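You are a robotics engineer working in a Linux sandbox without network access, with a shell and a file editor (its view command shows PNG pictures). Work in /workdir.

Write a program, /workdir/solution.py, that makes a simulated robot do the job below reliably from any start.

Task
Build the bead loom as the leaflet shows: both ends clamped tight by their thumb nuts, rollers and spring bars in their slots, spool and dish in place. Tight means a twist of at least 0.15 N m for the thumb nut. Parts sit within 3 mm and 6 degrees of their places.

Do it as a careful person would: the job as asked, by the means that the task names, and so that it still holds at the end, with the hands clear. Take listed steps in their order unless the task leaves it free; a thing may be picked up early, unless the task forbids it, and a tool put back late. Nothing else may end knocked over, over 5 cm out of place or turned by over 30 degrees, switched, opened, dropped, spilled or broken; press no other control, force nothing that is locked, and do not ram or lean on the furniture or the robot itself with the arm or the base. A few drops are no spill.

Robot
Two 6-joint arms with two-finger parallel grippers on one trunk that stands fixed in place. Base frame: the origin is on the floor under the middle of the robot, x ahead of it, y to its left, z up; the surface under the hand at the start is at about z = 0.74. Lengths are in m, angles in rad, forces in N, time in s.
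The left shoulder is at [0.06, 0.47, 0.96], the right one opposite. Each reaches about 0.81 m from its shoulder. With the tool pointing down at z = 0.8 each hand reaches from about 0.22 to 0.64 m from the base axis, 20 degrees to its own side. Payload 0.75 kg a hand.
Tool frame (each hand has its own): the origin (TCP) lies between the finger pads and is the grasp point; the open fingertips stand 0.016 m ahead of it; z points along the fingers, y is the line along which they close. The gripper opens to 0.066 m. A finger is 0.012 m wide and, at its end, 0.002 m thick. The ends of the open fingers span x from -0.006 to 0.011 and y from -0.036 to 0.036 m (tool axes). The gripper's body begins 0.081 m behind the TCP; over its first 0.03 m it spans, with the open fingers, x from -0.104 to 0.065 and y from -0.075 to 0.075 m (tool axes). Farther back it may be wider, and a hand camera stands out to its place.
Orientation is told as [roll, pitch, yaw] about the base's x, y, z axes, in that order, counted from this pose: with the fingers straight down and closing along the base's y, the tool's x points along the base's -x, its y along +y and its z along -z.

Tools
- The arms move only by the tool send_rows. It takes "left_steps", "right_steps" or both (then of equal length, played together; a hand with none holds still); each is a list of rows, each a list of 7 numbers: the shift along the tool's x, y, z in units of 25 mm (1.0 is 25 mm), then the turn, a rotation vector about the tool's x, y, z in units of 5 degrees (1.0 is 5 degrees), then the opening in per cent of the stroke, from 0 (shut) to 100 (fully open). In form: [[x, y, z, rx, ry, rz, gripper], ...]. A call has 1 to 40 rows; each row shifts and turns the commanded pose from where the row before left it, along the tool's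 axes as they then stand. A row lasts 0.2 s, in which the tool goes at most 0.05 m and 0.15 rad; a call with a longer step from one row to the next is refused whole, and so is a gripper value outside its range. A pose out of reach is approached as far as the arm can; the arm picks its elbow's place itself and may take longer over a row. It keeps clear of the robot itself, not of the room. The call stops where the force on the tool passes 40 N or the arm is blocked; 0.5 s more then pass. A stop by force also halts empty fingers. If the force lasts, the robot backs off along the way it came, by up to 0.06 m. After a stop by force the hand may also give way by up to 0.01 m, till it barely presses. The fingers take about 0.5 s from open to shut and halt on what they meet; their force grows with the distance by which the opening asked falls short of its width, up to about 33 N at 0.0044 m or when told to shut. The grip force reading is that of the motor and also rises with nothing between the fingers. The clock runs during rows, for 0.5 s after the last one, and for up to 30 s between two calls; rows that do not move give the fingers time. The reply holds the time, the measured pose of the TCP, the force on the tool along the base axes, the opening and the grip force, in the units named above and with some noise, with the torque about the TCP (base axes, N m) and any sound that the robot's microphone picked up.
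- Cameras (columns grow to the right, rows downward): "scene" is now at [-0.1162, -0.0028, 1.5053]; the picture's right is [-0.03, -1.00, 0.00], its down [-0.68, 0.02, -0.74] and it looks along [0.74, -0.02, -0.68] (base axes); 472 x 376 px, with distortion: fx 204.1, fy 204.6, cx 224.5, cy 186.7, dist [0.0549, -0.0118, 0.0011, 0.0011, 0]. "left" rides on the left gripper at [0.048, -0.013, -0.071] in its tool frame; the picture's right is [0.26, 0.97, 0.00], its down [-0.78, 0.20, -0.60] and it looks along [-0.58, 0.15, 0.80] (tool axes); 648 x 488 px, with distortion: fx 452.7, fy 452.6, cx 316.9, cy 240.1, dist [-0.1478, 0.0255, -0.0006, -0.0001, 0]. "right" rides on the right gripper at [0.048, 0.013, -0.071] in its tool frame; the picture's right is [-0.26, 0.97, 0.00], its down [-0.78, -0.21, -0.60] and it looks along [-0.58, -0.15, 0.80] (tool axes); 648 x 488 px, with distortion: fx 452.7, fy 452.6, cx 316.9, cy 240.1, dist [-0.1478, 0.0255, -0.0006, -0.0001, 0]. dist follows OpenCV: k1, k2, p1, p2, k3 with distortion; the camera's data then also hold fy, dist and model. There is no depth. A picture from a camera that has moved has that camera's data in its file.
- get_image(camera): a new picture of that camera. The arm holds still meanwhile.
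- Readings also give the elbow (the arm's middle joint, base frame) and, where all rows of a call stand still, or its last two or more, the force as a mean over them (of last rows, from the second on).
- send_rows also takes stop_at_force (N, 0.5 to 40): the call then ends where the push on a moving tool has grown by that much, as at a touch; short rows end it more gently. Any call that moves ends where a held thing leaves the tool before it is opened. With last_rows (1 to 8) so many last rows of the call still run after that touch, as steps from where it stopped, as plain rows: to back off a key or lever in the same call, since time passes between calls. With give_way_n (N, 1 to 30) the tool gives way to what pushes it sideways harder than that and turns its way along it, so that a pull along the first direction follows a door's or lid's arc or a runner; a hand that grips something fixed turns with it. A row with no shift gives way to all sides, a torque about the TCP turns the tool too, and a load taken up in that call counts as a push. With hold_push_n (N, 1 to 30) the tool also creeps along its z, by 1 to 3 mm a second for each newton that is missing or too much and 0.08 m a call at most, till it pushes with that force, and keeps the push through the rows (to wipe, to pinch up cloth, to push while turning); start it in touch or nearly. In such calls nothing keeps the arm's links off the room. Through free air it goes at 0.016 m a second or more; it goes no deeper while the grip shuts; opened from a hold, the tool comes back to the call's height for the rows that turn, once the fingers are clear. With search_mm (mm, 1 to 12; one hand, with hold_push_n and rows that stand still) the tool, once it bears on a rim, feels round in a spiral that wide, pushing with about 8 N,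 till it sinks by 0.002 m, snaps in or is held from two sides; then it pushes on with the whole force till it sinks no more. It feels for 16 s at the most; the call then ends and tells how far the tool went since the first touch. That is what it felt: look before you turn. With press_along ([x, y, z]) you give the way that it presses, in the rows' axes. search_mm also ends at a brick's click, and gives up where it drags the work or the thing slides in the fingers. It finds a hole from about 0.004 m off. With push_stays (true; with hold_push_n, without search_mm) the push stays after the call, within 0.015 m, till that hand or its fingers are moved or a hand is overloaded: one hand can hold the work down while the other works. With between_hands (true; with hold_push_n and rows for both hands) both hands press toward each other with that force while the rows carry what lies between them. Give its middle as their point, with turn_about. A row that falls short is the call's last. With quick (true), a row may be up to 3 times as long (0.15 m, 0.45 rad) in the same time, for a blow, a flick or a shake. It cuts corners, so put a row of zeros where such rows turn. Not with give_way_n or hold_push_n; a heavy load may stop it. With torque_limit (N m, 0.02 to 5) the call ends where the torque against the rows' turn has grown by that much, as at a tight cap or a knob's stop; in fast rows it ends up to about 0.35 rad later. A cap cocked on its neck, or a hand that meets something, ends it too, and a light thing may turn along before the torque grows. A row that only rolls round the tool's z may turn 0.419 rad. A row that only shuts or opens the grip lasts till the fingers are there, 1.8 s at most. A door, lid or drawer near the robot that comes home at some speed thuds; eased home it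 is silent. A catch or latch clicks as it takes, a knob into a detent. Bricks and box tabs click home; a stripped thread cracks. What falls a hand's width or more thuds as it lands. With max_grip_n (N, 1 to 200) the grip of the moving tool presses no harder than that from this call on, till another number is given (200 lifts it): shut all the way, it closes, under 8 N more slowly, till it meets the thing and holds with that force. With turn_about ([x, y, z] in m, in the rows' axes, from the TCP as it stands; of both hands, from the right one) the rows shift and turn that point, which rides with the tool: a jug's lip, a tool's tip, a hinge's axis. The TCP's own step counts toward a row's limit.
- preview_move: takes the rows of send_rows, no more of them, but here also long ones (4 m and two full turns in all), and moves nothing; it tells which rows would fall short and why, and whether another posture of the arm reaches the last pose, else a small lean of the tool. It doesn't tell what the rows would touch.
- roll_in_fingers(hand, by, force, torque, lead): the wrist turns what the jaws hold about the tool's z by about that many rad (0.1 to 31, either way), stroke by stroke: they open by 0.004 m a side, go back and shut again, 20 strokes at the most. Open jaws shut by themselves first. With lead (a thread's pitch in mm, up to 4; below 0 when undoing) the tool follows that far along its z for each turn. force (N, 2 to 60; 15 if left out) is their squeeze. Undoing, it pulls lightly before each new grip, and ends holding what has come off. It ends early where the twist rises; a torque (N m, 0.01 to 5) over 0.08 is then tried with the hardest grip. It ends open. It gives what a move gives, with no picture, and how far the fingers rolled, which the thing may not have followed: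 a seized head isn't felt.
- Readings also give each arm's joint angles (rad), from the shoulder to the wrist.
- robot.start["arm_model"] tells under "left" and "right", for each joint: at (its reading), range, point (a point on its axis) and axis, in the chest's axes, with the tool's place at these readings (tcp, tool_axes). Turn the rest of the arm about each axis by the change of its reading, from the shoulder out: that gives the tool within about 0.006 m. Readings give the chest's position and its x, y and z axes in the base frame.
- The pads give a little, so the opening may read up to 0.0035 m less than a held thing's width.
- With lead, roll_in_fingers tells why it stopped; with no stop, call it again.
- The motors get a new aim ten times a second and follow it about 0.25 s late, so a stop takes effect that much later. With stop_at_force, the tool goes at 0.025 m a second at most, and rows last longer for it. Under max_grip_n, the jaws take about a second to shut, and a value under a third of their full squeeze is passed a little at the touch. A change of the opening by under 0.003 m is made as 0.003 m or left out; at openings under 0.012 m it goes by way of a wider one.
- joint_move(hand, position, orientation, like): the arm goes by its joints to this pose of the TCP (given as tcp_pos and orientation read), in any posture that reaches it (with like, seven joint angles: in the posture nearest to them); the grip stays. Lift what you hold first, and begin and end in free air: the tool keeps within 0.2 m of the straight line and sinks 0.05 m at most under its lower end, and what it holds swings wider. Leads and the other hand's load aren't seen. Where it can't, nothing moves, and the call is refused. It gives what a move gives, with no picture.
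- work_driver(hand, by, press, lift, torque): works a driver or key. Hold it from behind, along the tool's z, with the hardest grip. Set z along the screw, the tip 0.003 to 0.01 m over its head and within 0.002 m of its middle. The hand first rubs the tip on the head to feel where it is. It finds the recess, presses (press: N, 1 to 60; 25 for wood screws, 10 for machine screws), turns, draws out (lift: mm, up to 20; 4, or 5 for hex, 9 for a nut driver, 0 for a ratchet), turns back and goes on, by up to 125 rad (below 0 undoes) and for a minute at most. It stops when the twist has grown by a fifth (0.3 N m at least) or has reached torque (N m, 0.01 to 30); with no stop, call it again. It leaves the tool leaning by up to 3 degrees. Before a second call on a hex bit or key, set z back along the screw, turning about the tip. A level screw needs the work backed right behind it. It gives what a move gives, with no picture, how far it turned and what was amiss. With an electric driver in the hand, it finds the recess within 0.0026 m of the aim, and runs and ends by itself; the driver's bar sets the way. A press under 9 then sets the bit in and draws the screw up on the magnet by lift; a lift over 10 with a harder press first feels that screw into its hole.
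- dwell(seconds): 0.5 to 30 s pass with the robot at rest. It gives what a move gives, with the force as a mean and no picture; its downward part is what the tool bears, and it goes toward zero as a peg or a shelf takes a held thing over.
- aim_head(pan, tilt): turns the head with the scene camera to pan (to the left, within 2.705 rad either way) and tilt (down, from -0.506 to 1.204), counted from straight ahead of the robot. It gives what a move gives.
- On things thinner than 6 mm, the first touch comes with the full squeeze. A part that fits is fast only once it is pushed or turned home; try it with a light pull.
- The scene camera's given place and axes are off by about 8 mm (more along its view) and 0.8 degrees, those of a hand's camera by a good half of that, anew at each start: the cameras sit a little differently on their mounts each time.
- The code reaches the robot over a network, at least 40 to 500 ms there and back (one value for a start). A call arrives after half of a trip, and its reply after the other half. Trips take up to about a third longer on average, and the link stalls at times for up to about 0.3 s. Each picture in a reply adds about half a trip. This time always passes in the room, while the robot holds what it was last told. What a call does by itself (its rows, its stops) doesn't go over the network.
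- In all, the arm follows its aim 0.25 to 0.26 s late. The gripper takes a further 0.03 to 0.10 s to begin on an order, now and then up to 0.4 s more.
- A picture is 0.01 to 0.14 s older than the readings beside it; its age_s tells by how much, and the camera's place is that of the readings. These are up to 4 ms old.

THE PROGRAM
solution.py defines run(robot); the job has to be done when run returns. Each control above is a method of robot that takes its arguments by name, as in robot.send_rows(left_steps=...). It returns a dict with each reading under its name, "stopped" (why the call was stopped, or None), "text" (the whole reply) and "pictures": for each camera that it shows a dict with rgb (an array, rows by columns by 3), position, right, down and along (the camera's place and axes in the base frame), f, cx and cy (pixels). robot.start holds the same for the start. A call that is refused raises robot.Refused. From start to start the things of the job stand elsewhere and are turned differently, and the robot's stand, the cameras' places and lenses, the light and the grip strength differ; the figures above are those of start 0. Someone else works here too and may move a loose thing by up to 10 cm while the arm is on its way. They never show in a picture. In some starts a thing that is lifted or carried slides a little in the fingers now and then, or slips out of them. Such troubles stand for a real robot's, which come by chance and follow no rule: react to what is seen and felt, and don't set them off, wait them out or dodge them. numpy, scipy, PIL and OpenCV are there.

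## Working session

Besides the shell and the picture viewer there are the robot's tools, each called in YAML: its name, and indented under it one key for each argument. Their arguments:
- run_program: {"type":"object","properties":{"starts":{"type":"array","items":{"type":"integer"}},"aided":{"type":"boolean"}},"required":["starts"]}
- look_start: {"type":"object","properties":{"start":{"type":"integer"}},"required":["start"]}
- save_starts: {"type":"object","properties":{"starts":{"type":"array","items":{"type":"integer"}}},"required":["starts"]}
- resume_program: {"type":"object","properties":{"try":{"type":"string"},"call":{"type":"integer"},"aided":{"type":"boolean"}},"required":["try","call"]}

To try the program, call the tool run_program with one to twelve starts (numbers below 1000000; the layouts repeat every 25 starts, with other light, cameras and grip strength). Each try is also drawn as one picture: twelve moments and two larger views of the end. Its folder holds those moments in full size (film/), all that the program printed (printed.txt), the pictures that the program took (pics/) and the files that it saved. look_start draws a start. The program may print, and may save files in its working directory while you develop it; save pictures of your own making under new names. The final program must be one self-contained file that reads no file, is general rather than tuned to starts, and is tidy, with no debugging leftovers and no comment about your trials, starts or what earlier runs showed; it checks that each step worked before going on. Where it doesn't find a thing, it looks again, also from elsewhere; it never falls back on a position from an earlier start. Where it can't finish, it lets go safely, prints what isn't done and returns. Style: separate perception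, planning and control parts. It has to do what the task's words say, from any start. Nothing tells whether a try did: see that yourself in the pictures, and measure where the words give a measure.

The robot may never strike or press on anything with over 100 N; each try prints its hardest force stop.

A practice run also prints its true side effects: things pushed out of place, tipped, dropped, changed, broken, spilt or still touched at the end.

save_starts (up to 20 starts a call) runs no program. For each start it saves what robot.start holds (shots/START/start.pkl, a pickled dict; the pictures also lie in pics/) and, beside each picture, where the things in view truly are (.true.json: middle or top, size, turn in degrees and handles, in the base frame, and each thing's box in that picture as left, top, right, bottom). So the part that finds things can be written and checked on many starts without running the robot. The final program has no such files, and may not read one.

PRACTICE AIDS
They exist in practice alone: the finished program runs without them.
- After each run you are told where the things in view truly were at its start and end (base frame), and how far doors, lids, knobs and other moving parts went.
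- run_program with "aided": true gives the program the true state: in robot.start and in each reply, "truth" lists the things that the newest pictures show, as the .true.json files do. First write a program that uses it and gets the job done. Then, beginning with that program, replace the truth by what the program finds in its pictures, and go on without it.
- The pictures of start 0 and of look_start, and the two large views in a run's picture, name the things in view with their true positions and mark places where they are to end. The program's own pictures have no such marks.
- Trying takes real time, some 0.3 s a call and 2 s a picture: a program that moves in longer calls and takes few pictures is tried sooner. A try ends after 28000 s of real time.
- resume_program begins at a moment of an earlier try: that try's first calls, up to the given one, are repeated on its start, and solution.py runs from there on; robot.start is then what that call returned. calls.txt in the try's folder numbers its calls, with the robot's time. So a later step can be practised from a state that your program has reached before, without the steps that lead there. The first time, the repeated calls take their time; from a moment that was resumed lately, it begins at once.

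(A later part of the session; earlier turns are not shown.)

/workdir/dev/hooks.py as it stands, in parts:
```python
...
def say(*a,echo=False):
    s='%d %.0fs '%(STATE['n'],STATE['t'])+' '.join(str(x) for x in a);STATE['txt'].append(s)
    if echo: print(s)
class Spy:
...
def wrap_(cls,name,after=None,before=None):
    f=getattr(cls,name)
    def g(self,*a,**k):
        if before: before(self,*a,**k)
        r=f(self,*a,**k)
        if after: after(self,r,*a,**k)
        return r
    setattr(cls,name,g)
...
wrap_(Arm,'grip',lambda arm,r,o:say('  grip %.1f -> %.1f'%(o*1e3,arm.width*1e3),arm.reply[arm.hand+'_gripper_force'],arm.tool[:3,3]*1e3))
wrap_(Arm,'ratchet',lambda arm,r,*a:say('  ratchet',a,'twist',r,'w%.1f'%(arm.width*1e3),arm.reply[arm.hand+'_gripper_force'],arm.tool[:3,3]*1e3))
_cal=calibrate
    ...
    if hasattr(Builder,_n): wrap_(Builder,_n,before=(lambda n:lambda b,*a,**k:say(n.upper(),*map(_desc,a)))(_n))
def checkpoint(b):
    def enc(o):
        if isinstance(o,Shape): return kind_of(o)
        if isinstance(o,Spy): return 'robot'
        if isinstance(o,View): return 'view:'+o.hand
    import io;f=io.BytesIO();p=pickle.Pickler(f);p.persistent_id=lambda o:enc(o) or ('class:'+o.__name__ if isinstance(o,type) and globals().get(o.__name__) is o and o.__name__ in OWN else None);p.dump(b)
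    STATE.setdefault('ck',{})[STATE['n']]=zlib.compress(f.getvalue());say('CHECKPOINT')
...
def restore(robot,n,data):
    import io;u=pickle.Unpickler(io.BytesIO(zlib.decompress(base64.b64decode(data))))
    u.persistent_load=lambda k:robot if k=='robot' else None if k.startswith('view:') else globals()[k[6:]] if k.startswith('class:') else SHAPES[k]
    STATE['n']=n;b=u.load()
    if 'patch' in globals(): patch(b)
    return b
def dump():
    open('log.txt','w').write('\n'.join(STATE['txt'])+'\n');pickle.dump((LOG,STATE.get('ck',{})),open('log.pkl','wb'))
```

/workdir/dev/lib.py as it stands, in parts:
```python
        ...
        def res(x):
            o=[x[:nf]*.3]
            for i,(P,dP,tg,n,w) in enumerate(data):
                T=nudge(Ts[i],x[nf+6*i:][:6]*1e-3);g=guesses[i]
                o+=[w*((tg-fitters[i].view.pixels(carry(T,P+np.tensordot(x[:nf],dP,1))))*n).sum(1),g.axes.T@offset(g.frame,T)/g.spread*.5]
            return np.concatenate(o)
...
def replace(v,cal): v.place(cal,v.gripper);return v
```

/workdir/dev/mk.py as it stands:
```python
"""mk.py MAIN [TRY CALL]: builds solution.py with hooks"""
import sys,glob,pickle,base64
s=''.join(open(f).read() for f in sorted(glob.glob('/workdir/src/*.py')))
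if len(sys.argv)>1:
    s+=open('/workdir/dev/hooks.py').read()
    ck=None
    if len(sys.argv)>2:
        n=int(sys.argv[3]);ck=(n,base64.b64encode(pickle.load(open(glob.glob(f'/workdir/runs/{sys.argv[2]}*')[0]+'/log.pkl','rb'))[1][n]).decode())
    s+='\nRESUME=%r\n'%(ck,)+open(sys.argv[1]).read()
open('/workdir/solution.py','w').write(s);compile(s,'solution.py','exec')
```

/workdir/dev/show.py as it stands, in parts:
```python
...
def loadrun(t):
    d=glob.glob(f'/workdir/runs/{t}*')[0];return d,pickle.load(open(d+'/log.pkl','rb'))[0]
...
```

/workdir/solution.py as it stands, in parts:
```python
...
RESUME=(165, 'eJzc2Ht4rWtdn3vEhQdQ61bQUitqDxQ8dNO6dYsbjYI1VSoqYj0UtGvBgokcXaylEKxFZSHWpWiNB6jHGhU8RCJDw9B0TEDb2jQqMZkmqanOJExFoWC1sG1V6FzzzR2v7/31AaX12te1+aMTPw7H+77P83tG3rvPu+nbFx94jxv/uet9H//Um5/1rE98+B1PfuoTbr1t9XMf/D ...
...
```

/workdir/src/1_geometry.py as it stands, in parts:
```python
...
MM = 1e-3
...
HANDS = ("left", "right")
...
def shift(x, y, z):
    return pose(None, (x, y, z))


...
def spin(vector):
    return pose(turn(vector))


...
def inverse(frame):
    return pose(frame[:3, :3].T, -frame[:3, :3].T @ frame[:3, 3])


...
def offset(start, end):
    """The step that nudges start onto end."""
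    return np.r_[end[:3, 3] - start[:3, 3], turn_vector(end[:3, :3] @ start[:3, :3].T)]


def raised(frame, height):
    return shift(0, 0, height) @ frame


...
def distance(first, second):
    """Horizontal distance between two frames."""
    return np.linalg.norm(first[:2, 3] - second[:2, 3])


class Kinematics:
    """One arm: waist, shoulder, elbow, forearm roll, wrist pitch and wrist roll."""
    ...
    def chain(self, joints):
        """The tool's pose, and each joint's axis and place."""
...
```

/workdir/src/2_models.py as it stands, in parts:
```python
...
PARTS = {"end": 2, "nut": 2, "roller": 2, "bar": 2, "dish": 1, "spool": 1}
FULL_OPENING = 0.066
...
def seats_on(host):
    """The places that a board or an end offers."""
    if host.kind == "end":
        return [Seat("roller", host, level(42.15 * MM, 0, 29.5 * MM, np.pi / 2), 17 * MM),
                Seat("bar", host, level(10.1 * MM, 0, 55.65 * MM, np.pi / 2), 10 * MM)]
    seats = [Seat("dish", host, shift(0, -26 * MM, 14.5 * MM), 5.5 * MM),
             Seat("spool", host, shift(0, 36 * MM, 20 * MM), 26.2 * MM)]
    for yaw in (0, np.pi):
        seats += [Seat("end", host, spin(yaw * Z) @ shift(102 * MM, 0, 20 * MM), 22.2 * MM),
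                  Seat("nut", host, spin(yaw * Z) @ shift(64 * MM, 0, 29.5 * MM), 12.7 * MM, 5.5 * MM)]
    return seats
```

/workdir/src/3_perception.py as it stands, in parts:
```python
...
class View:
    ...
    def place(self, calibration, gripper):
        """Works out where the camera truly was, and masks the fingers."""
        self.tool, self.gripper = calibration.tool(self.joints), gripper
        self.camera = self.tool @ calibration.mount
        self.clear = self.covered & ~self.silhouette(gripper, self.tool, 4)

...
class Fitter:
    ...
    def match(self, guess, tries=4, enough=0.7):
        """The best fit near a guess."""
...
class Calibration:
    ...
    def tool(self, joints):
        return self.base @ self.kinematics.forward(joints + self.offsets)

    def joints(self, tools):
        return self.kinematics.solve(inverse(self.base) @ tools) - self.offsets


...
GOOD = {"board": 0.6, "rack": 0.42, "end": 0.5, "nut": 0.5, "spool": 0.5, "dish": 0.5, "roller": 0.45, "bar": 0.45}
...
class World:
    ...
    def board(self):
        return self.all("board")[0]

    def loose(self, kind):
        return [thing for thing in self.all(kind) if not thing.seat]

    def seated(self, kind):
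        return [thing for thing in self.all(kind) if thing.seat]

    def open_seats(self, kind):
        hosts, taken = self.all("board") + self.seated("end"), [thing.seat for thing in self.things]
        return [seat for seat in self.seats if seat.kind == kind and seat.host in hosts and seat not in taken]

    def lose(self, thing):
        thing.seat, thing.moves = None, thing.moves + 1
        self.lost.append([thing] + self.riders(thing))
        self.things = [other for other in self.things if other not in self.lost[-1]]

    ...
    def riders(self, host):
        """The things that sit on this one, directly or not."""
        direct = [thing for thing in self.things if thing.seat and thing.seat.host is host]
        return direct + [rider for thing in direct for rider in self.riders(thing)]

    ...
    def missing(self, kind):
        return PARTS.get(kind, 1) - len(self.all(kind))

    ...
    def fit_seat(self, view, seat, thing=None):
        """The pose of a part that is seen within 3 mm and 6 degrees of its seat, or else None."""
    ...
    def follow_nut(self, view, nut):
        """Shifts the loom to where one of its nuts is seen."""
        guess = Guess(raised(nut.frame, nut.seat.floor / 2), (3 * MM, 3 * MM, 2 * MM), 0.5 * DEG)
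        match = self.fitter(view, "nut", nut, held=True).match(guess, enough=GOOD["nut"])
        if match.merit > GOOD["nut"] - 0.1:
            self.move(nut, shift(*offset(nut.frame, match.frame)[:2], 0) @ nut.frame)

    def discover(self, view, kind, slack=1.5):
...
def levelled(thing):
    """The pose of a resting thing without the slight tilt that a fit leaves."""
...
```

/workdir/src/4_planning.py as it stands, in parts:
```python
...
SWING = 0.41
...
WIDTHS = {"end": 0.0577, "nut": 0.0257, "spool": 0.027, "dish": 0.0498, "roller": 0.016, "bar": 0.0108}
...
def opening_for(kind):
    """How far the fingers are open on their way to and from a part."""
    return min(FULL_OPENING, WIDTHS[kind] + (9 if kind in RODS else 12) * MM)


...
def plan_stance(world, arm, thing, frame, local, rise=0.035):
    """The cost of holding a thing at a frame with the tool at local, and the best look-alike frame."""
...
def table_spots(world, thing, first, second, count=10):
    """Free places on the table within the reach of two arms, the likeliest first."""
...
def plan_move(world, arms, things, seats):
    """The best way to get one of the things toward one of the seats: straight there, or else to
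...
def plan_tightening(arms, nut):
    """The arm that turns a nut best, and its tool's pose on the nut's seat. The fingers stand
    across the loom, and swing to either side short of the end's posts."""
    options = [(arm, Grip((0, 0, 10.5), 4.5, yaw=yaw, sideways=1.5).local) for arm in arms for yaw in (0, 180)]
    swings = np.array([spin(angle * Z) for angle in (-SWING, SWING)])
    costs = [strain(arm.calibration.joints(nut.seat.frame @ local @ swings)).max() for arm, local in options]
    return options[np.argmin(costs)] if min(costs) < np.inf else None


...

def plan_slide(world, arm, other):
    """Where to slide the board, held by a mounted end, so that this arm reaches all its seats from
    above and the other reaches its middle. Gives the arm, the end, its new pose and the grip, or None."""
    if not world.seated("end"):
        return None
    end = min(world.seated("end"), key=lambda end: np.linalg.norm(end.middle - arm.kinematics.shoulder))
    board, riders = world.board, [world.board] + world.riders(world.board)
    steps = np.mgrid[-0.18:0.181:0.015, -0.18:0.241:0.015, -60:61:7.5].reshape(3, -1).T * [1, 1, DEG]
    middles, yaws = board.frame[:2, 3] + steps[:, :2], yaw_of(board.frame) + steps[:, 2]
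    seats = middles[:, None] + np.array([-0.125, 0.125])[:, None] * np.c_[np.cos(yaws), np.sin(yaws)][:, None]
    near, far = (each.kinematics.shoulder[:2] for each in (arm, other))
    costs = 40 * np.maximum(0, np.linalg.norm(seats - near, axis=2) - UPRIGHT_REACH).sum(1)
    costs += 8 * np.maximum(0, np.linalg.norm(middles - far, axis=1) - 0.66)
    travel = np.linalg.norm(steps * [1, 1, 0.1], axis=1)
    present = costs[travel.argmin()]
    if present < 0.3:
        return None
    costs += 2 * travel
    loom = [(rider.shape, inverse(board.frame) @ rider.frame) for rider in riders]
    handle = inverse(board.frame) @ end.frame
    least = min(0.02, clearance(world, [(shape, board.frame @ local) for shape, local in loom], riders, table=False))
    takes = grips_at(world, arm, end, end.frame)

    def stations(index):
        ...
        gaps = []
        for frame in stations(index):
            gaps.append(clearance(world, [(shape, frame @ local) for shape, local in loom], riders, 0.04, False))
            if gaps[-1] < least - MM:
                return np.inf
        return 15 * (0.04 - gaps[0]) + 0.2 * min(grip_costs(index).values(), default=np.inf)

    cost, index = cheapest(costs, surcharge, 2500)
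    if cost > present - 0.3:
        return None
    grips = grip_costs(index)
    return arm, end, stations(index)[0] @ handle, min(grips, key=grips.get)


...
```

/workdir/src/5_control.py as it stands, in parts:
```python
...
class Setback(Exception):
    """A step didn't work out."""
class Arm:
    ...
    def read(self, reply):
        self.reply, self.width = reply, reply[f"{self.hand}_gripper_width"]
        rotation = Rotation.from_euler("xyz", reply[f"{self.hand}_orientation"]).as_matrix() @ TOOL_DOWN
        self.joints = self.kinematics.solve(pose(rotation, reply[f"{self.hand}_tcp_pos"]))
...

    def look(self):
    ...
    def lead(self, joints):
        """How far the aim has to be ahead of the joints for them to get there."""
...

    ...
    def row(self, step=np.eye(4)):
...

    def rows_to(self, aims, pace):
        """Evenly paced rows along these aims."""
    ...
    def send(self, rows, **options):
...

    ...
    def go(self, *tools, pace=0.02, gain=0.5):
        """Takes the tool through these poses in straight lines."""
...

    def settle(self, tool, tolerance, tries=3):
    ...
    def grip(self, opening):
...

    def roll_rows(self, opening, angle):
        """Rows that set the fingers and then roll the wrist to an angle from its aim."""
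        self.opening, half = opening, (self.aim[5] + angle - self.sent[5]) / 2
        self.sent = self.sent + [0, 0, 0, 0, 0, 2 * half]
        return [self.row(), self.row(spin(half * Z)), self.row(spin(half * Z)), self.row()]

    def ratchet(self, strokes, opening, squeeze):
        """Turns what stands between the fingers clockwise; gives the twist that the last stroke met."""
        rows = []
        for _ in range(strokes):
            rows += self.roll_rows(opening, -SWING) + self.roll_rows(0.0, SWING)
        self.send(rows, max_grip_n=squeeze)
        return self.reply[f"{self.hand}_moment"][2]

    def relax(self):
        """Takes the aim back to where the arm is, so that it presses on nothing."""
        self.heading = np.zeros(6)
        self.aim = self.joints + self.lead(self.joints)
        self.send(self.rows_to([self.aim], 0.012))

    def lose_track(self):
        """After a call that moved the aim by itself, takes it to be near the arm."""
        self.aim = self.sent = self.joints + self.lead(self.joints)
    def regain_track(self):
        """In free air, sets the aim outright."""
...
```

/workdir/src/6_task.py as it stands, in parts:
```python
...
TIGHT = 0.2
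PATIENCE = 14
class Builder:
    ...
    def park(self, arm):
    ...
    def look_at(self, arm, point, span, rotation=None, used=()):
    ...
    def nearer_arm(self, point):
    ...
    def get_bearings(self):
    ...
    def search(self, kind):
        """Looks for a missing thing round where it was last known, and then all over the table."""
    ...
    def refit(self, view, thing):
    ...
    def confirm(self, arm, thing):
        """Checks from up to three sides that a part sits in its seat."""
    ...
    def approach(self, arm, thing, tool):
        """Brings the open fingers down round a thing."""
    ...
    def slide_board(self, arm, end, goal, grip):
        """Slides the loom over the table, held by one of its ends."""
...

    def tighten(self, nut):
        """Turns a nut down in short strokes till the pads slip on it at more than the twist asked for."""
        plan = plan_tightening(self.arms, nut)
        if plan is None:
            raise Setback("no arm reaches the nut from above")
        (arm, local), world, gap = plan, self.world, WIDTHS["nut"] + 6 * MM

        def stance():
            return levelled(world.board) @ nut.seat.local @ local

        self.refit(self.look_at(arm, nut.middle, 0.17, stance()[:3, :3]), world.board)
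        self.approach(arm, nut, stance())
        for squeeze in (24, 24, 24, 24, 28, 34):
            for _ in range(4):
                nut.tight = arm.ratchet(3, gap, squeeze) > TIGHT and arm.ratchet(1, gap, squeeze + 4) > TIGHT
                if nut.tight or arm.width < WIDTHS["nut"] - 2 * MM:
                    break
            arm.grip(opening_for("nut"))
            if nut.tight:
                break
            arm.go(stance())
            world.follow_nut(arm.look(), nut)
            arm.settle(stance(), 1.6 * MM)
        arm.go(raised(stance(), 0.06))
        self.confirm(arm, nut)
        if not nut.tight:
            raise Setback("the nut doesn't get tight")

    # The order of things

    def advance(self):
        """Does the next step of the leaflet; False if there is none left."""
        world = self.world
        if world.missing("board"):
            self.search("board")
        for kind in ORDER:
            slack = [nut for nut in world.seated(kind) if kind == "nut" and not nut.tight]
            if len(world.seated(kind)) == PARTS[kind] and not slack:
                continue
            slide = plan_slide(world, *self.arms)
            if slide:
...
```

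```bash
cd /workdir; cut -c1-150 runs/017*/log.txt | grep -v "^ " | head -190
```

```text
165 0s CARRY_OUT right nut[ 580.8 -282.7  739.7]->nut[342.6   4.5 770.1] cost 0.2 lean 0
165 0s TAKE right nut[ 580.8 -282.7  739.7] 
166 298s   go l [317.91 380.34 997.73] err [-2.09  0.34 -2.27 -0.08  0.07 -0.22] F [6.5, -2.1, 1.8] w65.9
167 302s   go r [ 567.65 -291.99  809.73] err [-1.39 -1.43  3.3  -0.08  0.24 -0.18] F [-9.2, -3.6, 1.5] w65.9
168 302s   fit 168 nut  m0.77 e0.77 p0.65 s1.00 [ 1.56 -0.42 -0.92 -0.15  0.51  0.01]
169 304s   go r [ 585.5  -281.88  795.4 ] err [ 1.26  0.57  1.8   0.25 -0.44 -0.11] F [-11.0, -4.4, 1.2] w37.8
170 305s   go r [ 583.22 -281.74  775.57] err [-1.03  0.7  -1.03 -0.14  0.21 -0.07] F [-4.3, -1.1, 2.0] w37.8
171 306s   go r [ 581.33 -282.9   765.12] err [-2.91 -0.45 -2.46 -0.46  0.96  0.33] F [-11.0, -3.4, 3.3] w37.8
172 307s   go r [ 583.42 -282.06  763.4 ] err [-0.83  0.38  0.82 -0.24  0.35 -0.1 ] F [-4.7, -1.6, 3.2] w37.8
173 308s   grip 0.0 -> 25.0 33.1 [ 583.5  -281.86  763.19]
173 308s LIFT right nut[ 582.4 -283.1  739.1]
174 310s   go r [ 586.23 -282.11  795.52] err [ 2.73 -0.25  2.34  0.12 -0.31  0.06] F [1.9, 1.4, -5.0] w25.0
174 310s BRING right nut[342.6   4.5 770.1]
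175 315s   go r [343.63   9.85 849.21] err [ 0.03  4.23  2.4   0.68 -0.41  0.27] F [8.4, 14.3, -3.2] w25.0
176 315s   fit 176 nut held m0.81 e0.81 p0.88 s0.96 [-0.23 -0.07  0.39 -0.09  0.74  0.  ]
176 315s   fit 176 board  m0.73 e0.83 p0.96 s0.30 [ 0.54  0.01 -0.36  0.27  0.11  0.05]
177 317s   go r [346.26   7.19 840.26] err [ 2.55  1.91  3.92  0.56 -0.39 -0.09] F [6.3, 10.6, -1.1] w25.0
178 318s   go r [345.34   4.12 816.16] err [ 1.63 -1.15 -2.19 -0.07 -0.2  -0.01] F [-3.7, -4.4, 2.3] w25.0
179 318s   fit 179 nut held m0.78 e0.78 p0.89 s0.96 [-0.05 -0.01 -0.08  0.05 -0.25  0.  ]
179 318s INSERT right nut[343.2   4.4 769.1] 
180 320s   go r [344.44   5.07 810.62] err [ 0.67 -0.24 -0.64  0.07  0.08 -0.12] F [-6.2, -8.8, 1.6] w25.0
181 321s   go r [343.81   5.42 800.43] err [ 0.04  0.11 -1.19  0.24 -0.07 -0.01] F [0.8, 1.1, 2.7] w25.0
182 322s   go r [343.61   4.91 799.05] err [-0.15 -0.39  3.49  0.08 -0.07 -0.07] F [-1.3, -2.3, 9.6] w25.0
182 322s RELEASE right nut[343.    4.2 774.6]
184 325s   grip 37.7 -> 37.8 0.1 [343.71   5.02 798.95]
185 327s   go r [343.87   4.7  831.6 ] err [ 0.48 -0.02 -2.55 -0.02 -0.04 -0.02] F [1.8, 2.0, -4.7] w37.8
185 327s CONFIRM right nut[343.2   4.4 769.1]
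186 329s   go r [320.54 -21.67 864.94] err [-2.2  -4.94 -2.97 -0.34  0.2  -0.07] F [-2.7, -3.3, 2.4] w65.9
187 329s   fit 187 board  m0.91 e0.91 p0.96 s0.58 [-0.14 -0.44 -0.4   0.13  0.02  0.02]
187 329s   fit 187 nut  m0.83 e0.83 p0.86 s1.00 [-0.33  0.12  4.07  2.26  0.75  0.03]
187 329s CHECKPOINT
187 329s TIGHTEN nut[343.   4. 769.]
188 331s   go r [323.51 -14.2  855.43] err [-0.51 -3.22 -3.66 -0.61  0.26 -0.03] F [-6.5, -9.1, 0.4] w65.9
189 331s   fit 189 board  m0.91 e0.91 p0.97 s0.56 [-0.42  0.43 -0.41  0.09 -0.03  0.02]
190 335s   go r [341.52   2.8  821.53] err [-2.29 -2.53 -1.89 -0.6   0.44  0.05] F [-5.6, -9.2, 1.5] w37.8
191 336s   go r [341.88   2.38 801.77] err [-1.93 -2.95 -4.65 -0.53  0.38  0.25] F [-0.3, 1.9, 3.2] w37.8
192 337s   go r [343.07   4.11 802.06] err [-0.74 -1.23 -4.36 -0.27  0.12 -0.09] F [-6.6, -10.2, 1.1] w37.8
193 339s   go r [344.66   5.86 808.82] err [ 0.85  0.53  2.4   0.17 -0.14 -0.27] F [3.5, 5.8, -4.5] w37.8
194 340s   go r [343.06   3.86 795.16] err [-0.75 -1.47 -0.92 -0.34  0.32  0.39] F [1.1, 1.9, 4.1] w37.8
195 342s   go r [343.46   2.01 788.11] err [-0.35 -3.32 -2.98 -0.68  0.42  0.17] F [-2.6, -3.2, 2.6] w37.8
196 343s   go r [343.06   3.62 787.29] err [-0.75 -1.72 -3.8  -0.44  0.29 -0.27] F [-4.0, -8.9, 2.3] w37.8
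197 344s   go r [344.67   6.17 790.49] err [ 0.86  0.84 -0.6  -0.17 -0.21  0.18] F [2.1, 4.4, -3.9] w37.8
198 351s   ratchet (3, 0.0317, 24) twist 0.01 w25.0 20.1 [343.95   5.8  793.59]
199 359s   ratchet (3, 0.0317, 24) twist 0.06 w25.0 19.0 [342.75   7.31 794.95]
200 366s   ratchet (3, 0.0317, 24) twist 0.07 w25.0 19.8 [343.33   7.94 797.24]
201 374s   ratchet (3, 0.0317, 24) twist 0.06 w25.0 19.1 [342.75   8.15 799.54]
202 375s   grip 37.7 -> 38.2 0.0 [342.53   9.24 799.4 ]
203 377s   go r [342.76   2.81 788.99] err [-1.05 -2.52 -2.1  -0.57  0.47 -0.4 ] F [-6.5, -9.9, 1.8] w38.2
204 377s   fit 204 nut held m0.72 e0.72 p0.87 s1.00 [-1.21  3.98  1.74 -0.33  0.67 -0.  ]
205 378s   go r [342.09   9.89 791.43] err [-0.51  0.58  0.34  0.08 -0.18  0.46] F [-5.0, -11.2, 1.9] w38.2
206 385s   ratchet (3, 0.0317, 24) twist 0.1 w25.0 19.7 [343.31   8.79 790.28]
207 392s   ratchet (3, 0.0317, 24) twist 0.08 w25.0 19.8 [344.52   9.4  791.38]
208 400s   ratchet (3, 0.0317, 24) twist 0.02 w25.0 19.3 [341.34   8.87 787.48]
209 407s   ratchet (3, 0.0317, 24) twist 0.0 w25.0 19.2 [341.73   9.57 788.55]
210 408s   grip 37.7 -> 37.8 0.0 [342.33   9.99 788.97]
211 410s   go r [343.07  12.13 793.99] err [ 0.48  2.82  2.91  0.58 -0.49  0.01] F [8.1, 15.0, -4.3] w37.8
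212 410s   fit 212 nut held m0.71 e0.71 p0.87 s1.00 [-0.95  0.56  1.12 -0.03  1.02  0.  ]
213 412s   go r [341.42   9.58 790.64] err [-0.23 -0.3  -0.45 -0.23  0.07 -0.01] F [-3.8, -4.0, 2.7] w37.8
214 419s   ratchet (3, 0.0317, 24) twist 0.07 w25.0 21.7 [340.52   7.83 786.85]
215 426s   ratchet (3, 0.0317, 24) twist 0.05 w25.0 19.6 [341.02   7.64 787.95]
216 433s   ratchet (3, 0.0317, 24) twist 0.03 w25.0 19.4 [340.82   7.42 786.65]
217 441s   ratchet (3, 0.0317, 24) twist 0.05 w24.6 19.9 [341.02   7.23 786.56]
218 442s   grip 37.7 -> 37.8 0.0 [340.9    7.22 786.64]
219 444s   go r [342.81  11.02 795.32] err [ 1.16  1.15  4.23  0.15 -0.29  0.16] F [5.1, 10.0, -4.3] w37.8
220 444s   fit 220 nut held m0.78 e0.78 p0.92 s1.00 [ 1.78 -1.6  -0.58 -0.21  0.68  0.  ]
221 446s   go r [343.69   9.11 793.15] err [ 0.26  0.83  2.06  0.05 -0.34  0.4 ] F [7.9, 13.3, -3.6] w37.8
222 453s   ratchet (3, 0.0317, 24) twist 0.05 w25.0 19.5 [344.46   8.1  794.83]
223 460s   ratchet (3, 0.0317, 24) twist 0.11 w25.0 19.6 [343.96   9.11 796.21]
224 468s   ratchet (3, 0.0317, 24) twist 0.07 w25.0 19.0 [345.34   9.42 797.5 ]
225 475s   ratchet (3, 0.0317, 24) twist 0.03 w25.0 20.2 [346.43   8.12 797.92]
226 476s   grip 37.7 -> 38.2 0.0 [346.13   7.91 798.01]
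227 478s   go r [343.27   8.49 792.14] err [-0.16  0.22  1.05  0.16 -0.28  0.01] F [1.7, 1.0, 3.2] w38.2
228 478s   fit 228 nut held m0.74 e0.74 p0.91 s1.00 [ 1.97  0.64 -1.53 -0.08  1.11  0.  ]
229 480s   go r [346.63   7.04 789.62] err [ 1.23 -1.87 -1.47  0.19  0.26  0.06] F [-7.3, -10.9, 1.7] w38.2
230 481s   go r [345.79   9.59 791.14] err [ 0.39  0.68  0.05 -0.02 -0.05 -0.02] F [-6.9, -11.9, 1.5] w38.2
231 488s   ratchet (3, 0.0317, 28) twist 0.26 w25.0 25.3 [346.7    7.87 788.78]
232 491s   ratchet (1, 0.0317, 32) twist 0.33 w25.0 33.1 [348.49   8.28 789.19]
233 492s   grip 37.7 -> 37.8 0.0 [346.31   9.18 788.87]
234 494s   go r [345.48  10.68 851.94] err [ 0.08  1.77  0.85  0.14 -0.19 -0.21] F [2.5, 4.5, -3.5] w37.8
234 494s CONFIRM right nut[344.2   8.  769. ]
235 495s   go r [321.67  -5.85 869.22] err [ 0.67  2.96  1.14  0.03 -0.    0.34] F [7.0, 11.8, -1.5] w65.9
236 495s   fit 236 board  m0.90 e0.90 p0.93 s0.58 [ 2.27 -2.   -0.38  0.08 -0.05 -1.65]
236 495s   fit 236 nut  m0.89 e0.89 p0.92 s1.00 [-0.07 -0.18  0.38 -1.1   1.24 -0.  ]
236 495s CHECKPOINT
236 495s CARRY_OUT right nut[ 549.1 -121.6  739.7]->nut[451.8  78.6 769.2] cost 1.1 lean 28
236 495s TAKE right nut[ 549.1 -121.6  739.7] 
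237 500s   go r [ 512.3  -140.94  791.84] err [-0.03 -2.38 -1.06 -0.01  0.43 -0.21] F [1.8, 1.6, 2.7] w65.9
238 500s   fit 238 nut  m0.69 e0.69 p0.67 s1.00 [-0.77  0.02  1.18  0.43 -1.29  0.  ]
239 502s   go r [ 532.36 -127.77  788.71] err [-0.12 -0.4  -1.87 -0.18  0.43  0.04] F [-6.0, -4.9, 2.5] w37.8
240 503s   go r [ 539.35 -124.14  774.82] err [-0.63  0.5  -0.75  0.13  0.35 -0.26] F [-6.3, -5.7, 3.0] w37.8
241 504s   go r [ 541.95 -122.13  769.22] err [-1.22  1.34  0.05  0.16  0.24 -0.26] F [-6.2, -4.6, 2.7] w37.8
242 505s   go r [ 544.05 -122.3   763.95] err [-1.33  0.36 -0.81 -0.22 -0.04  0.32] F [-6.1, -5.4, 3.8] w37.8
243 507s   grip 0.0 -> 25.0 32.7 [ 544.41 -122.81  763.61]
243 507s LIFT right nut[ 548.3 -121.6  741.2]
244 509s   go r [ 546.94 -122.17  796.19] err [ 2.53  0.64  2.58 -0.01 -0.46 -0.26] F [3.5, 2.4, -6.1] w25.0
244 509s BRING right nut[451.8  78.6 769.2]
245 513s   go r [449.24  78.   847.11] err [-0.18  2.6   2.87  0.4  -0.17  0.43] F [-0.1, -0.1, 1.3] w25.0
246 513s   fit 246 nut held m0.84 e0.84 p0.88 s0.95 [-1.38  0.04  2.52 -0.38  0.56  0.21]
246 513s   fit 246 board  m0.66 e0.90 p0.97 s0.14 [-0.19  0.23 -0.15 -0.09 -0.09 -0.  ]
247 516s   go r [446.36  70.47 834.25] err [-1.2  -3.12 -1.74 -0.36  0.33  0.08] F [-6.4, -7.1, 1.6] w25.0
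248 517s   go r [448.12  72.88 817.15] err [ 0.56 -0.71 -0.84  0.12 -0.08  0.14] F [1.4, 2.0, 1.4] w25.0
249 517s   fit 249 nut held m0.80 e0.80 p0.82 s0.95 [-0.18 -0.09  0.23  0.14 -0.23 -0.07]
249 517s INSERT right nut[451.6  79.  769.4] 
250 518s   go r [447.54  71.92 810.57] err [ 0.1  -1.54 -0.56 -0.19 -0.02  0.14] F [-4.3, -5.2, 2.5] w25.0
251 520s   go r [447.54  72.02 810.37] err [ 0.1  -1.44 -0.76 -0.19 -0.02  0.14] F [-3.7, -4.1, 3.0] w25.0
252 521s   go r [447.55  73.31 800.62] err [ 0.1  -0.16 -0.75 -0.25 -0.05 -0.38] F [-6.3, -9.0, 1.3] w25.0
253 523s   go r [447.95  73.72 799.33] err [0.51 0.25 3.9  0.27 0.02 0.19] F [-10.3, -14.3, 10.8] w25.0
253 523s RELEASE right nut[452.1  79.3 775.3]
255 525s   grip 37.7 -> 37.8 0.0 [448.58  74.74 801.94]
256 526s   go r [440.42  63.82 828.93] err [ 0.69  1.02 -0.21  0.23  0.03  0.12] F [10.1, 14.3, -3.6] w37.8
256 526s CONFIRM right nut[451.6  79.  769.4]
257 528s   go r [409.53  21.13 846.17] err [-1.48 -1.62  2.66  0.17 -0.05  0.19] F [7.1, 10.9, -3.1] w65.9
258 528s   fit 258 board  m0.74 e0.84 p0.96 s0.30 [-0.16 -0.37  0.03  0.14  0.02 -0.1 ]
258 528s   fit 258 nut  m0.96 e0.96 p0.83 s1.00 [ 0.67  0.66  3.53 -1.18  0.6   0.  ]
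258 528s CHECKPOINT
258 528s SLIDE_BOARD left end[313.2 -13.8 760.5]  
258 528s TAKE left end[313.2 -13.8 760.5] 
259 533s   go r [ 321.71 -380.72 1001.07] err [ 1.71 -0.72  1.07  0.22 -0.92 -0.71] F [5.9, 2.1, -0.1] w65.9
260 538s   go l [327.8   11.43 901.78] err [-2.7  -2.07  1.5   0.06 -0.26 -0.34] F [-5.7, 9.8, -1.4] w65.9
261 538s   fit 261 end  m0.85 e0.85 p0.80 s0.89 [-0.41 -0.24  0.69 -0.27  0.29  0.62]
262 540s   go l [301.03 -23.17 864.97] err [ 1.   -0.52  0.58 -0.26 -0.07  0.21] F [-4.0, 8.2, 2.1] w65.9
263 542s   go l [299.99 -22.05 849.07] err [-0.03  0.59  1.68 -0.01  0.06  0.13] F [-0.1, -0.3, 2.7] w65.9
264 544s   go l [298.05 -21.69 806.39] err [-1.98  0.95 -0.11  0.06  0.15  0.14] F [-0.1, -0.9, 2.3] w65.9
265 545s   go l [298.76 -22.29 801.28] err [-1.26  0.36 -0.22  0.3   0.16 -0.25] F [-3.9, 6.9, 1.5] w65.9
266 546s   grip 0.0 -> 56.9 32.9 [299.38 -23.27 801.28]
267 548s   go l [295.92 -19.33 801.58] err [-3.51 -3.76  0.28 -0.46 -0.07 -0.61] F [5.6, -14.8, -4.3] w56.9
268 549s   go l [292.52 -12.91 801.66] err [-6.96 -5.04  0.35 -0.39  0.04 -1.56] F [5.2, -17.0, -3.4] w56.9
269 550s   go l [295.69  -8.63 801.33] err [-3.79 -0.76  0.02  0.09  0.12 -1.38] F [0.8, -4.2, -6.0] w56.9
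270 551s   go l [299.99  -6.03 801.11] err [ 0.52  1.84 -0.2   0.18 -0.03 -0.86] F [3.7, -12.6, -2.4] w56.9
271 552s   go l [299.89  -6.43 802.22] err [ 0.42  1.44  0.9   0.06 -0.03 -0.64] F [0.2, 3.8, -7.9] w56.9
271 552s RELEASE left end[313.8   2.6 760.6]
273 555s   grip 66.0 -> 65.9 0.1 [299.88  -6.54 802.42]
274 557s   go l [299.71  -6.19 867.77] err [ 0.18  0.59 -1.65  0.55  0.34  0.04] F [1.8, -1.2, -4.5] w65.9
275 559s   go l [391.82  88.55 976.31] err [-1.62  0.42  3.44 -0.78  0.08 -0.22] F [7.4, -9.8, 0.1] w65.9
276 559s   fit 276 board  m0.64 e0.87 p0.42 s0.53 [ 0.41 -1.72 -0.37 -0.04  0.31 -0.81]
276 559s CONFIRM left end[313.5   2.1 760.7]
277 562s   go l [305.72  18.07 922.62] err [-0.35 -0.06 -0.11 -0.18  0.07  0.14] F [-2.8, 7.5, 0.4] w65.9
278 562s   fit 278 board  m0.70 e1.00 p0.49 s0.24 [-0.08 -0.16 -0.01 -0.24  0.04  0.06]
278 562s   fit 278 end  m0.84 e0.84 p0.84 s0.98 [-0.15  0.17  0.52 -0.04  0.29  0.27]
278 562s CHECKPOINT
278 562s TIGHTEN nut[453.9  90.8 769.3]
279 569s   go l [445.91  73.12 859.82] err [ 1.92 -0.58  3.06 -0.26 -0.47 -0.3 ] F [-0.2, 0.0, 2.7] w65.9
280 569s   fit 280 board  m0.81 e0.98 p0.94 s0.24 [ 0.5   0.52 -0.21 -0.11 -0.04 -0.08]
281 571s   go l [455.53  91.61 822.64] err [-0.18 -0.3  -1.05 -0.13  0.09 -0.14] F [-5.6, 6.2, 1.4] w37.8
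282 572s   go l [455.4   91.84 807.15] err [-0.32 -0.07  0.47 -0.07  0.23 -0.07] F [0.5, -1.0, 3.5] w37.8
283 573s   go l [456.34  92.52 796.72] err [ 0.63  0.6   0.42 -0.04 -0.23  0.4 ] F [1.0, -1.2, 3.3] w37.8
284 574s   go l [454.54  93.29 790.22] err [-1.17  1.38 -1.07  0.26  0.25 -0.04] F [-2.4, 1.5, 3.4] w37.8
285 576s   go l [455.25  92.6  789.23] err [-0.46  0.68 -2.06  0.21  0.22 -0.04] F [-3.3, 3.3, 1.8] w37.8
286 583s   ratchet (3, 0.0317, 24) twist 0.02 w25.0 19.3 [456.29  90.73 788.35]
287 590s   ratchet (3, 0.0317, 24) twist 0.03 w25.0 19.8 [456.08  91.21 787.95]
288 598s   ratchet (3, 0.0317, 24) twist 0.2 w23.8 19.4 [456.28  92.   787.15]
289 606s   ratchet (3, 0.0317, 24) twist 0.21 w23.8 19.4 [454.78  90.8  787.06]
290 610s   ratchet (1, 0.0317, 28) twist 0.16 w23.0 25.0 [452.47  88.5  787.18]
291 611s   grip 37.7 -> 37.1 0.1 [453.87  90.2  787.06]
292 613s   go l [454.93  91.92 790.19] err [-0.78  0.   -1.1   0.35 -0.03 -0.27] F [7.3, -8.0, -4.8] w37.1
293 613s   fit 293 nut held m0.79 e0.79 p0.84 s1.00 [ 5.41 -1.09  1.54 -0.96  0.18 -0.  ]
294 615s   go l [459.45  93.59 788.3 ] err [-1.67  2.77 -2.99  0.39  0.14  0.29] F [-7.6, 7.9, 2.0] w37.1
295 616s   go l [461.48  91.19 789.83] err [ 0.35  0.37 -1.46  0.05  0.02  0.09] F [-8.3, 8.1, 1.1] w37.1
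296 624s   ratchet (3, 0.0317, 24) twist 0.07 w25.0 21.5 [461.38  90.76 789.56]
297 631s   ratchet (3, 0.0317, 24) twist 0.05 w25.0 19.8 [460.99  90.75 787.87]
298 638s   ratchet (3, 0.0317, 24) twist 0.08 w25.0 19.5 [461.37  90.86 788.55]
299 646s   ratchet (3, 0.0317, 24) twist 0.01 w25.0 19.5 [461.79  91.05 787.87]
300 647s   grip 37.7 -> 38.2 0.0 [462.2   90.87 787.76]
301 649s   go l [461.26  92.77 788.52] err [ 0.14  1.94 -2.77  0.33  0.3  -0.31] F [7.7, -6.9, -5.5] w38.2
302 649s   fit 302 nut held m0.80 e0.80 p0.89 s1.00 [ 1.23  0.88  0.46 -1.36  0.47 -0.  ]
303 650s   go l [461.75  93.08 789.  ] err [-0.61  1.37 -2.3   0.43  0.18  0.38] F [4.1, -5.5, -3.9] w38.2
304 652s   go l [461.27  92.17 789.84] err [-1.08  0.47 -1.46  0.13  0.19 -0.02] F [6.1, -6.6, -4.6] w38.2
305 659s   ratchet (3, 0.0317, 24) twist 0.06 w25.0 19.3 [461.8   90.59 793.17]
306 667s   ratchet (3, 0.0317, 24) twist 0.05 w25.0 20.0 [461.59  90.38 795.27]
307 674s   ratchet (3, 0.0317, 24) twist 0.01 w25.0 19.6 [462.91  89.11 796.68]
308 682s   ratchet (3, 0.0317, 24) twist 0.05 w25.0 20.4 [462.41  89.92 795.98]
309 683s   grip 37.7 -> 38.2 0.1 [462.61  90.32 796.08]
310 685s   go l [463.38  90.21 792.13] err [ 1.03 -1.49  0.83 -0.13 -0.28 -0.21] F [0.7, -1.1, 2.5] w38.2
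311 685s   fit 311 nut held m0.73 e0.73 p0.91 s1.00 [ 1.93 -1.26 -1.01 -1.12  0.55 -0.  ]
312 686s   go l [463.27  90.19 790.43] err [-1.01 -0.26 -0.88  0.06 -0.03  0.07] F [-8.7, 8.1, 1.3] w38.2
313 694s   ratchet (3, 0.0317, 24) twist 0.02 w25.0 19.8 [464.6   90.15 789.38]
314 700s   ratchet (3, 0.0317, 24) twist 0.08 w25.0 19.5 [463.68  90.44 788.96]
315 708s   ratchet (3, 0.0317, 24) twist 0.02 w25.0 19.6 [463.28  90.73 788.47]
316 716s   ratchet (3, 0.0317, 24) twist 0.11 w25.0 19.5 [460.37  90.02 787.27]
317 717s   grip 37.7 -> 37.8 0.0 [462.27  91.63 787.66]
318 719s   go l [467.1   89.33 795.13] err [ 2.82 -1.11  3.82 -0.47 -0.73  0.05] F [9.2, -8.6, -3.4] w37.8
319 719s   fit 319 nut held m0.77 e0.77 p0.93 s1.00 [ 0.8   1.41 -2.97 -1.02  0.3  -0.  ]
320 721s   go l [466.3   90.59 792.45] err [ 1.21 -1.25  1.09 -0.27 -0.22 -0.17] F [-5.6, 5.8, 1.4] w37.8
321 722s   go l [464.38  92.56 789.94] err [-0.71  0.72 -1.42  0.15  0.22  0.13] F [1.4, -1.5, 2.4] w37.8
322 730s   ratchet (3, 0.0317, 28) twist 0.28 w25.0 25.6 [464.49  93.71 787.47]
323 733s send_rows {'max_grip_n': 32} stopped: stopped in row 8 (left hand): the held thing left the tool; the commanded pose is now the measured one 
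323 733s =f(self,*a,**k)
<run_path>.Setback: the left arm was stopped: stopped in row 8 (left hand): the held thing left the tool; the commanded pose is now the measured one
```

```bash
cd /workdir; cat > dev/fr.py <<'E'
from show import *
def data(tags):
    R=[]
    for t in tags:
        d,L=loadrun(t);prev={}
        for e in L:
            if e['tag']!='go': continue
            p=prev.get(e['hand']);prev[e['hand']]=e
            if p: R.append(dict(e,dq=e['q']-p['q'],da=e['aim']-p['aim'],ph=p['heading'],run=t))
    return R
if __name__=='__main__':
  R=data(sys.argv[1:]);print(len(R))
  for h in HANDS:
    E=[e for e in R if e['hand']==h];K=Kinematics(h)
    q=np.array([e['q'] for e in E]);lag=np.array([e['aim']-e['q'] for e in E])*1e3;dq=np.array([e['dq'] for e in E]);H=np.array([e['heading'] for e in E]);err=np.array([e['goal']-e['q'] for e in E])*1e3
    P=[K.chain(x) for x in q]
    for j in range(6):
        # gravity levers of the wrist point, the elbow and the tcp about this joint
        lev=lambda k:np.array([np.cross(a[j],(T[:3,3] if k==6 else p[k])-p[j])[2] for T,a,p in P])
        F=[lev(k) for k in (2,4,6) if k>j and j>0 and not(j==3 and k==4) and j<5]
        ok=(np.abs(dq[:,j])>.01)&(np.sign(dq[:,j])==H[:,j])
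        g=lev(4) if j in(1,2) else lev(6)
        A=np.c_[tuple([np.ones(len(q))]+F+[H[:,j]]+([H[:,j]*np.abs(g)] if 0<j<5 else []))]
        r=least_squares(lambda c:(A@c-lag[:,j])[ok],np.zeros(A.shape[1]),loss='soft_l1',f_scale=2);res=r.fun
        print(h,j,ok.sum(),r.x.round(1),'res %.2f'%(1.48*np.median(np.abs(res))),'now %.2f'%(1.48*np.median(np.abs(err[ok,j]))),'lag1 %.2f'%np.corrcoef(np.clip(res[1:],-6,6),np.clip(res[:-1],-6,6))[0,1])
E
cd dev; python fr.py 010 011 012 013 017
```

```text
255
left 0 53 [-1.4  1.2] res 2.36 now 3.07 lag1 0.28
left 1 96 [ -8.7  50.6 -15.2  11.6   5.2  18.1] res 3.78 now 5.31 lag1 0.25
left 2 98 [  2.9  86.8 -32.5   5.    4.6] res 5.50 now 6.40 lag1 0.37
left 3 29 [ 0.4 49.2  3.5 -6.2] res 3.37 now 6.79 lag1 0.05
left 4 95 [ 3.1  7.5  3.6 45.4] res 5.06 now 6.18 lag1 0.10
left 5 78 [-5.1  6.7] res 12.20 now 8.17 lag1 0.50
right 0 33 [-0.4  0.9] res 3.48 now 4.51 lag1 -0.14
right 1 69 [ 4.1 -0.4 55.1 -2.1  1.7 29.1] res 4.21 now 3.81 lag1 0.14
right 2 71 [-10.6   5.2 -18.1  14.7 -37.4] res 9.18 now 10.94 lag1 0.08
right 3 31 [-2.3 32.4  2.2 33.7] res 4.07 now 6.42 lag1 -0.12
right 4 72 [ -0.   36.5   2.9 -17.4] res 7.56 now 7.35 lag1 0.20
right 5 50 [1.1 2.4] res 6.54 now 8.06 lag1 0.08
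```

```bash
cd /workdir; cat > dev/ed.py <<'E'
import glob
def sub(n,a,b):
    f=glob.glob(f'/workdir/src/{n}_*')[0] if isinstance(n,int) else n
    s=open(f).read();assert s.count(a)==1,(f,a,s.count(a));open(f,'w').write(s.replace(a,b))
def cut(n,a,b,new):
    """replace from the start of a up to the start of b (or the end if b is None)"""
    f=glob.glob(f'/workdir/src/{n}_*')[0] if isinstance(n,int) else n
    s=open(f).read();assert s.count(a)==1,(f,a,s.count(a));i=s.index(a);j=len(s) if b is None else s.index(b,i+1);open(f,'w').write(s[:i]+new+s[j:])
E
cd dev; python - <<'E'
from ed import *
sub(2,"12.7 * MM, 5.5 * MM)]","12.7 * MM, 6 * MM)]")
sub(4,"4.5, yaw=yaw, sideways=1.5)","4.5, yaw=yaw, sideways=3)")
sub(4,"def plan_slide(world, arm, other):","def plan_slide(world, arm, other, worth):")
sub(4,'''the end, its new pose and the grip, or None."""''','''the end, its new pose and the grip,
    or None if no slide gains as much as it has to be worth."""''')
sub(4,"if present < 0.3:","if present < worth:")
sub(4,"if cost > present - 0.3:","if cost > present - worth / 2:")
cut(5,"    def roll_rows","    def relax",'''    def roll_rows(self, opening, angle):
        """Rows that set the fingers and then roll the wrist to an angle from its aim."""
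        self.opening, half = opening, (self.aim[5] + angle - self.sent[5]) / 2
        self.sent = self.sent + [0, 0, 0, 0, 0, 2 * half]
        return [self.row(), self.row(spin(half * Z)), self.row(spin(half * Z)), self.row()]

    def ratchet(self, tool, strokes, opening, squeeze):
        """Turns what stands between the fingers clockwise; gives the twist that the last stroke met.
        The strokes shake the joints loose, so the aim makes no allowance for their friction."""
        goal = self.calibration.joints(tool)
        self.heading, self.opening = np.zeros(6), opening
        self.aim = goal + self.lead(goal)
        self.aim[5] = np.clip(self.aim[5], self.sent[5] - SWING, self.sent[5] + SWING)
        rows = self.rows_to([np.r_[self.aim[:5], self.sent[5]]], 0.012)
        for _ in range(strokes):
            rows += self.roll_rows(opening, -SWING) + self.roll_rows(0.0, SWING)
        self.send(rows, max_grip_n=squeeze)
        for bias in self.biases.values():
            bias[:5] += 0.3 * np.clip(goal - self.joints, -0.015, 0.015)[:5]
        return self.reply[f"{self.hand}_moment"][2]

''')
cut(6,"    def tighten",None,'''    def tighten(self, nut):
        """Turns a nut down in short strokes till the pads slip on it at more than the twist asked for."""
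        plan = plan_tightening(self.arms, nut)
        if plan is None:
            raise Setback("no arm reaches the nut from above")
        (arm, local), world = plan, self.world

        def stance():
            return levelled(world.board) @ nut.seat.local @ local

        def strokes(count, squeeze):
            twist = arm.ratchet(stance(), count, WIDTHS["nut"] + 7 * MM, squeeze)
            return twist, arm.width > WIDTHS["nut"] - 1.7 * MM

        self.refit(self.look_at(arm, nut.middle, 0.17, stance()[:3, :3]), world.board)
        self.approach(arm, nut, stance())
        for squeeze in (28,) * 7 + (34,) * 3:
            if world.follow_nut(arm.look(), nut) > 1.5 * MM:
                arm.settle(stance(), 1.6 * MM)
            twist, centred = strokes(1, squeeze)
            nut.tight = centred and twist > TIGHT
            for _ in range(4):
                if twist > 0.75 * TIGHT or not centred:
                    break
                twist, centred = strokes(3, 24)
            arm.grip(opening_for("nut"))
            if nut.tight:
                break
        arm.go(raised(stance(), 0.06))
        self.confirm(arm, nut)
        if not nut.tight:
            raise Setback("the nut doesn't get tight")

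    # The order of things

    def next_job(self, kind):
        """What to do next for the parts of a kind, or None if they are out of reach."""
        world = self.world
        for nut in world.seated("nut"):
            if not nut.tight:
                return plan_tightening(self.arms, nut) and functools.partial(self.tighten, nut)
        if not world.loose(kind):
            return functools.partial(self.search, kind)
        move = plan_move(world, self.arms, world.loose(kind), world.open_seats(kind))
        return move.arm and functools.partial(self.carry_out, move)

    def undone(self):
        return [kind for kind in ORDER if sum(kind != "nut" or thing.tight for thing in self.world.seated(kind)) < PARTS[kind]]

    def advance(self):
        """Does the next step of the leaflet, or what is needed for it."""
        if self.world.missing("board"):
            return self.search("board")
        kind = self.undone()[0]
        slide = plan_slide(self.world, *self.arms, 0.9)
        job = None if slide else self.next_job(kind)
        if job:
            return job()
        slide = slide or plan_slide(self.world, *self.arms, 0.05)
        if not slide:
            raise Setback(f"the {kind} or its place is out of reach")
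        return self.slide_board(*slide)

    def inspect(self):
        """Looks the finished loom over, half by half."""
        world = self.world
        for end in world.seated("end"):
            arm = self.nearer_arm(end.middle)
            view = self.look_at(arm, (2 * end.middle + world.board.middle) / 3, 0.25)
            self.refit(view, world.board)
            for thing in world.riders(world.board):
                if distance(thing.frame, end.frame) < 0.13 and world.fit_seat(view, thing.seat, thing) is None:
                    self.confirm(arm, thing)

    def recover(self):
        """Gets the working hand free and empty."""
        arm, world = self.active, self.world
        thing = arm.held
        if thing and arm.width < WIDTHS[thing.kind] - 6 * MM:
            world.lose(thing)
            arm.held = thing = None
        if not thing:
            arm.relax()
            arm.grip(max(arm.opening, min(FULL_OPENING, arm.width + 0.01)))
        arm.go(raised(arm.tool, max(0.0, 0.87 - arm.tool[2, 3])), pace=0.015)
        arm.regain_track()
        if thing:
            spots = list(table_spots(world, thing, arm, arm))
            self.place(arm, min(spots, key=lambda spot: plan_stance(world, arm, thing, spot.frame, inverse(arm.hold))[0]))

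    def build(self):
        self.get_bearings()
        self.finish()

    def finish(self):
        setbacks, troubled = 0, False
        while setbacks < PATIENCE:
            try:
                if troubled:
                    self.recover()
                    troubled = False
                while self.undone():
                    self.advance()
                self.inspect()
                break
            except Setback as setback:
                print("setback:", setback)
                setbacks, troubled = setbacks + 1, True
        self.park(self.active)
''')
sub(3,'''        """Shifts the loom to where one of its nuts is seen."""''','''        """Shifts the loom to where one of its nuts is seen; gives the length of the shift."""''')
sub(3,'''        if match.merit > GOOD["nut"] - 0.1:
            self.move(nut, shift(*offset(nut.frame, match.frame)[:2], 0) @ nut.frame)
''','''        step = offset(nut.frame, match.frame)[:2] * (match.merit > GOOD["nut"] - 0.1)
        self.move(nut, shift(*step, 0) @ nut.frame)
        return np.linalg.norm(step)
''')
sub('/workdir/dev/hooks.py',"say('  ratchet',a,","say('  ratchet',a[1:],")
sub('/workdir/dev/hooks.py',"def checkpoint(b):","""wrap_(Builder,'advance',before=lambda b:checkpoint(b))
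def print(*a,_p=print):
    if a[0]=='setback:': say('SETBACK',*a[1:]);_p(STATE['txt'][-1][:110])
    else: _p(*a)
def checkpoint(b):""")
E
cat > m6.py <<'E'
ORDER=("end","roller","bar","spool","dish");PATIENCE=4
def run(robot):
    robot=Spy(robot)
    try:
        if RESUME: b=restore(robot,*RESUME)
        else:
            b=Builder(robot);b.get_bearings()
        b.finish();say('undone',b.undone(),echo=True)
    except Exception: say(traceback.format_exc()[-500:],echo=True)
    dump()
E
cd ..; python dev/mk.py dev/m6.py
```

```text
(no output)
```

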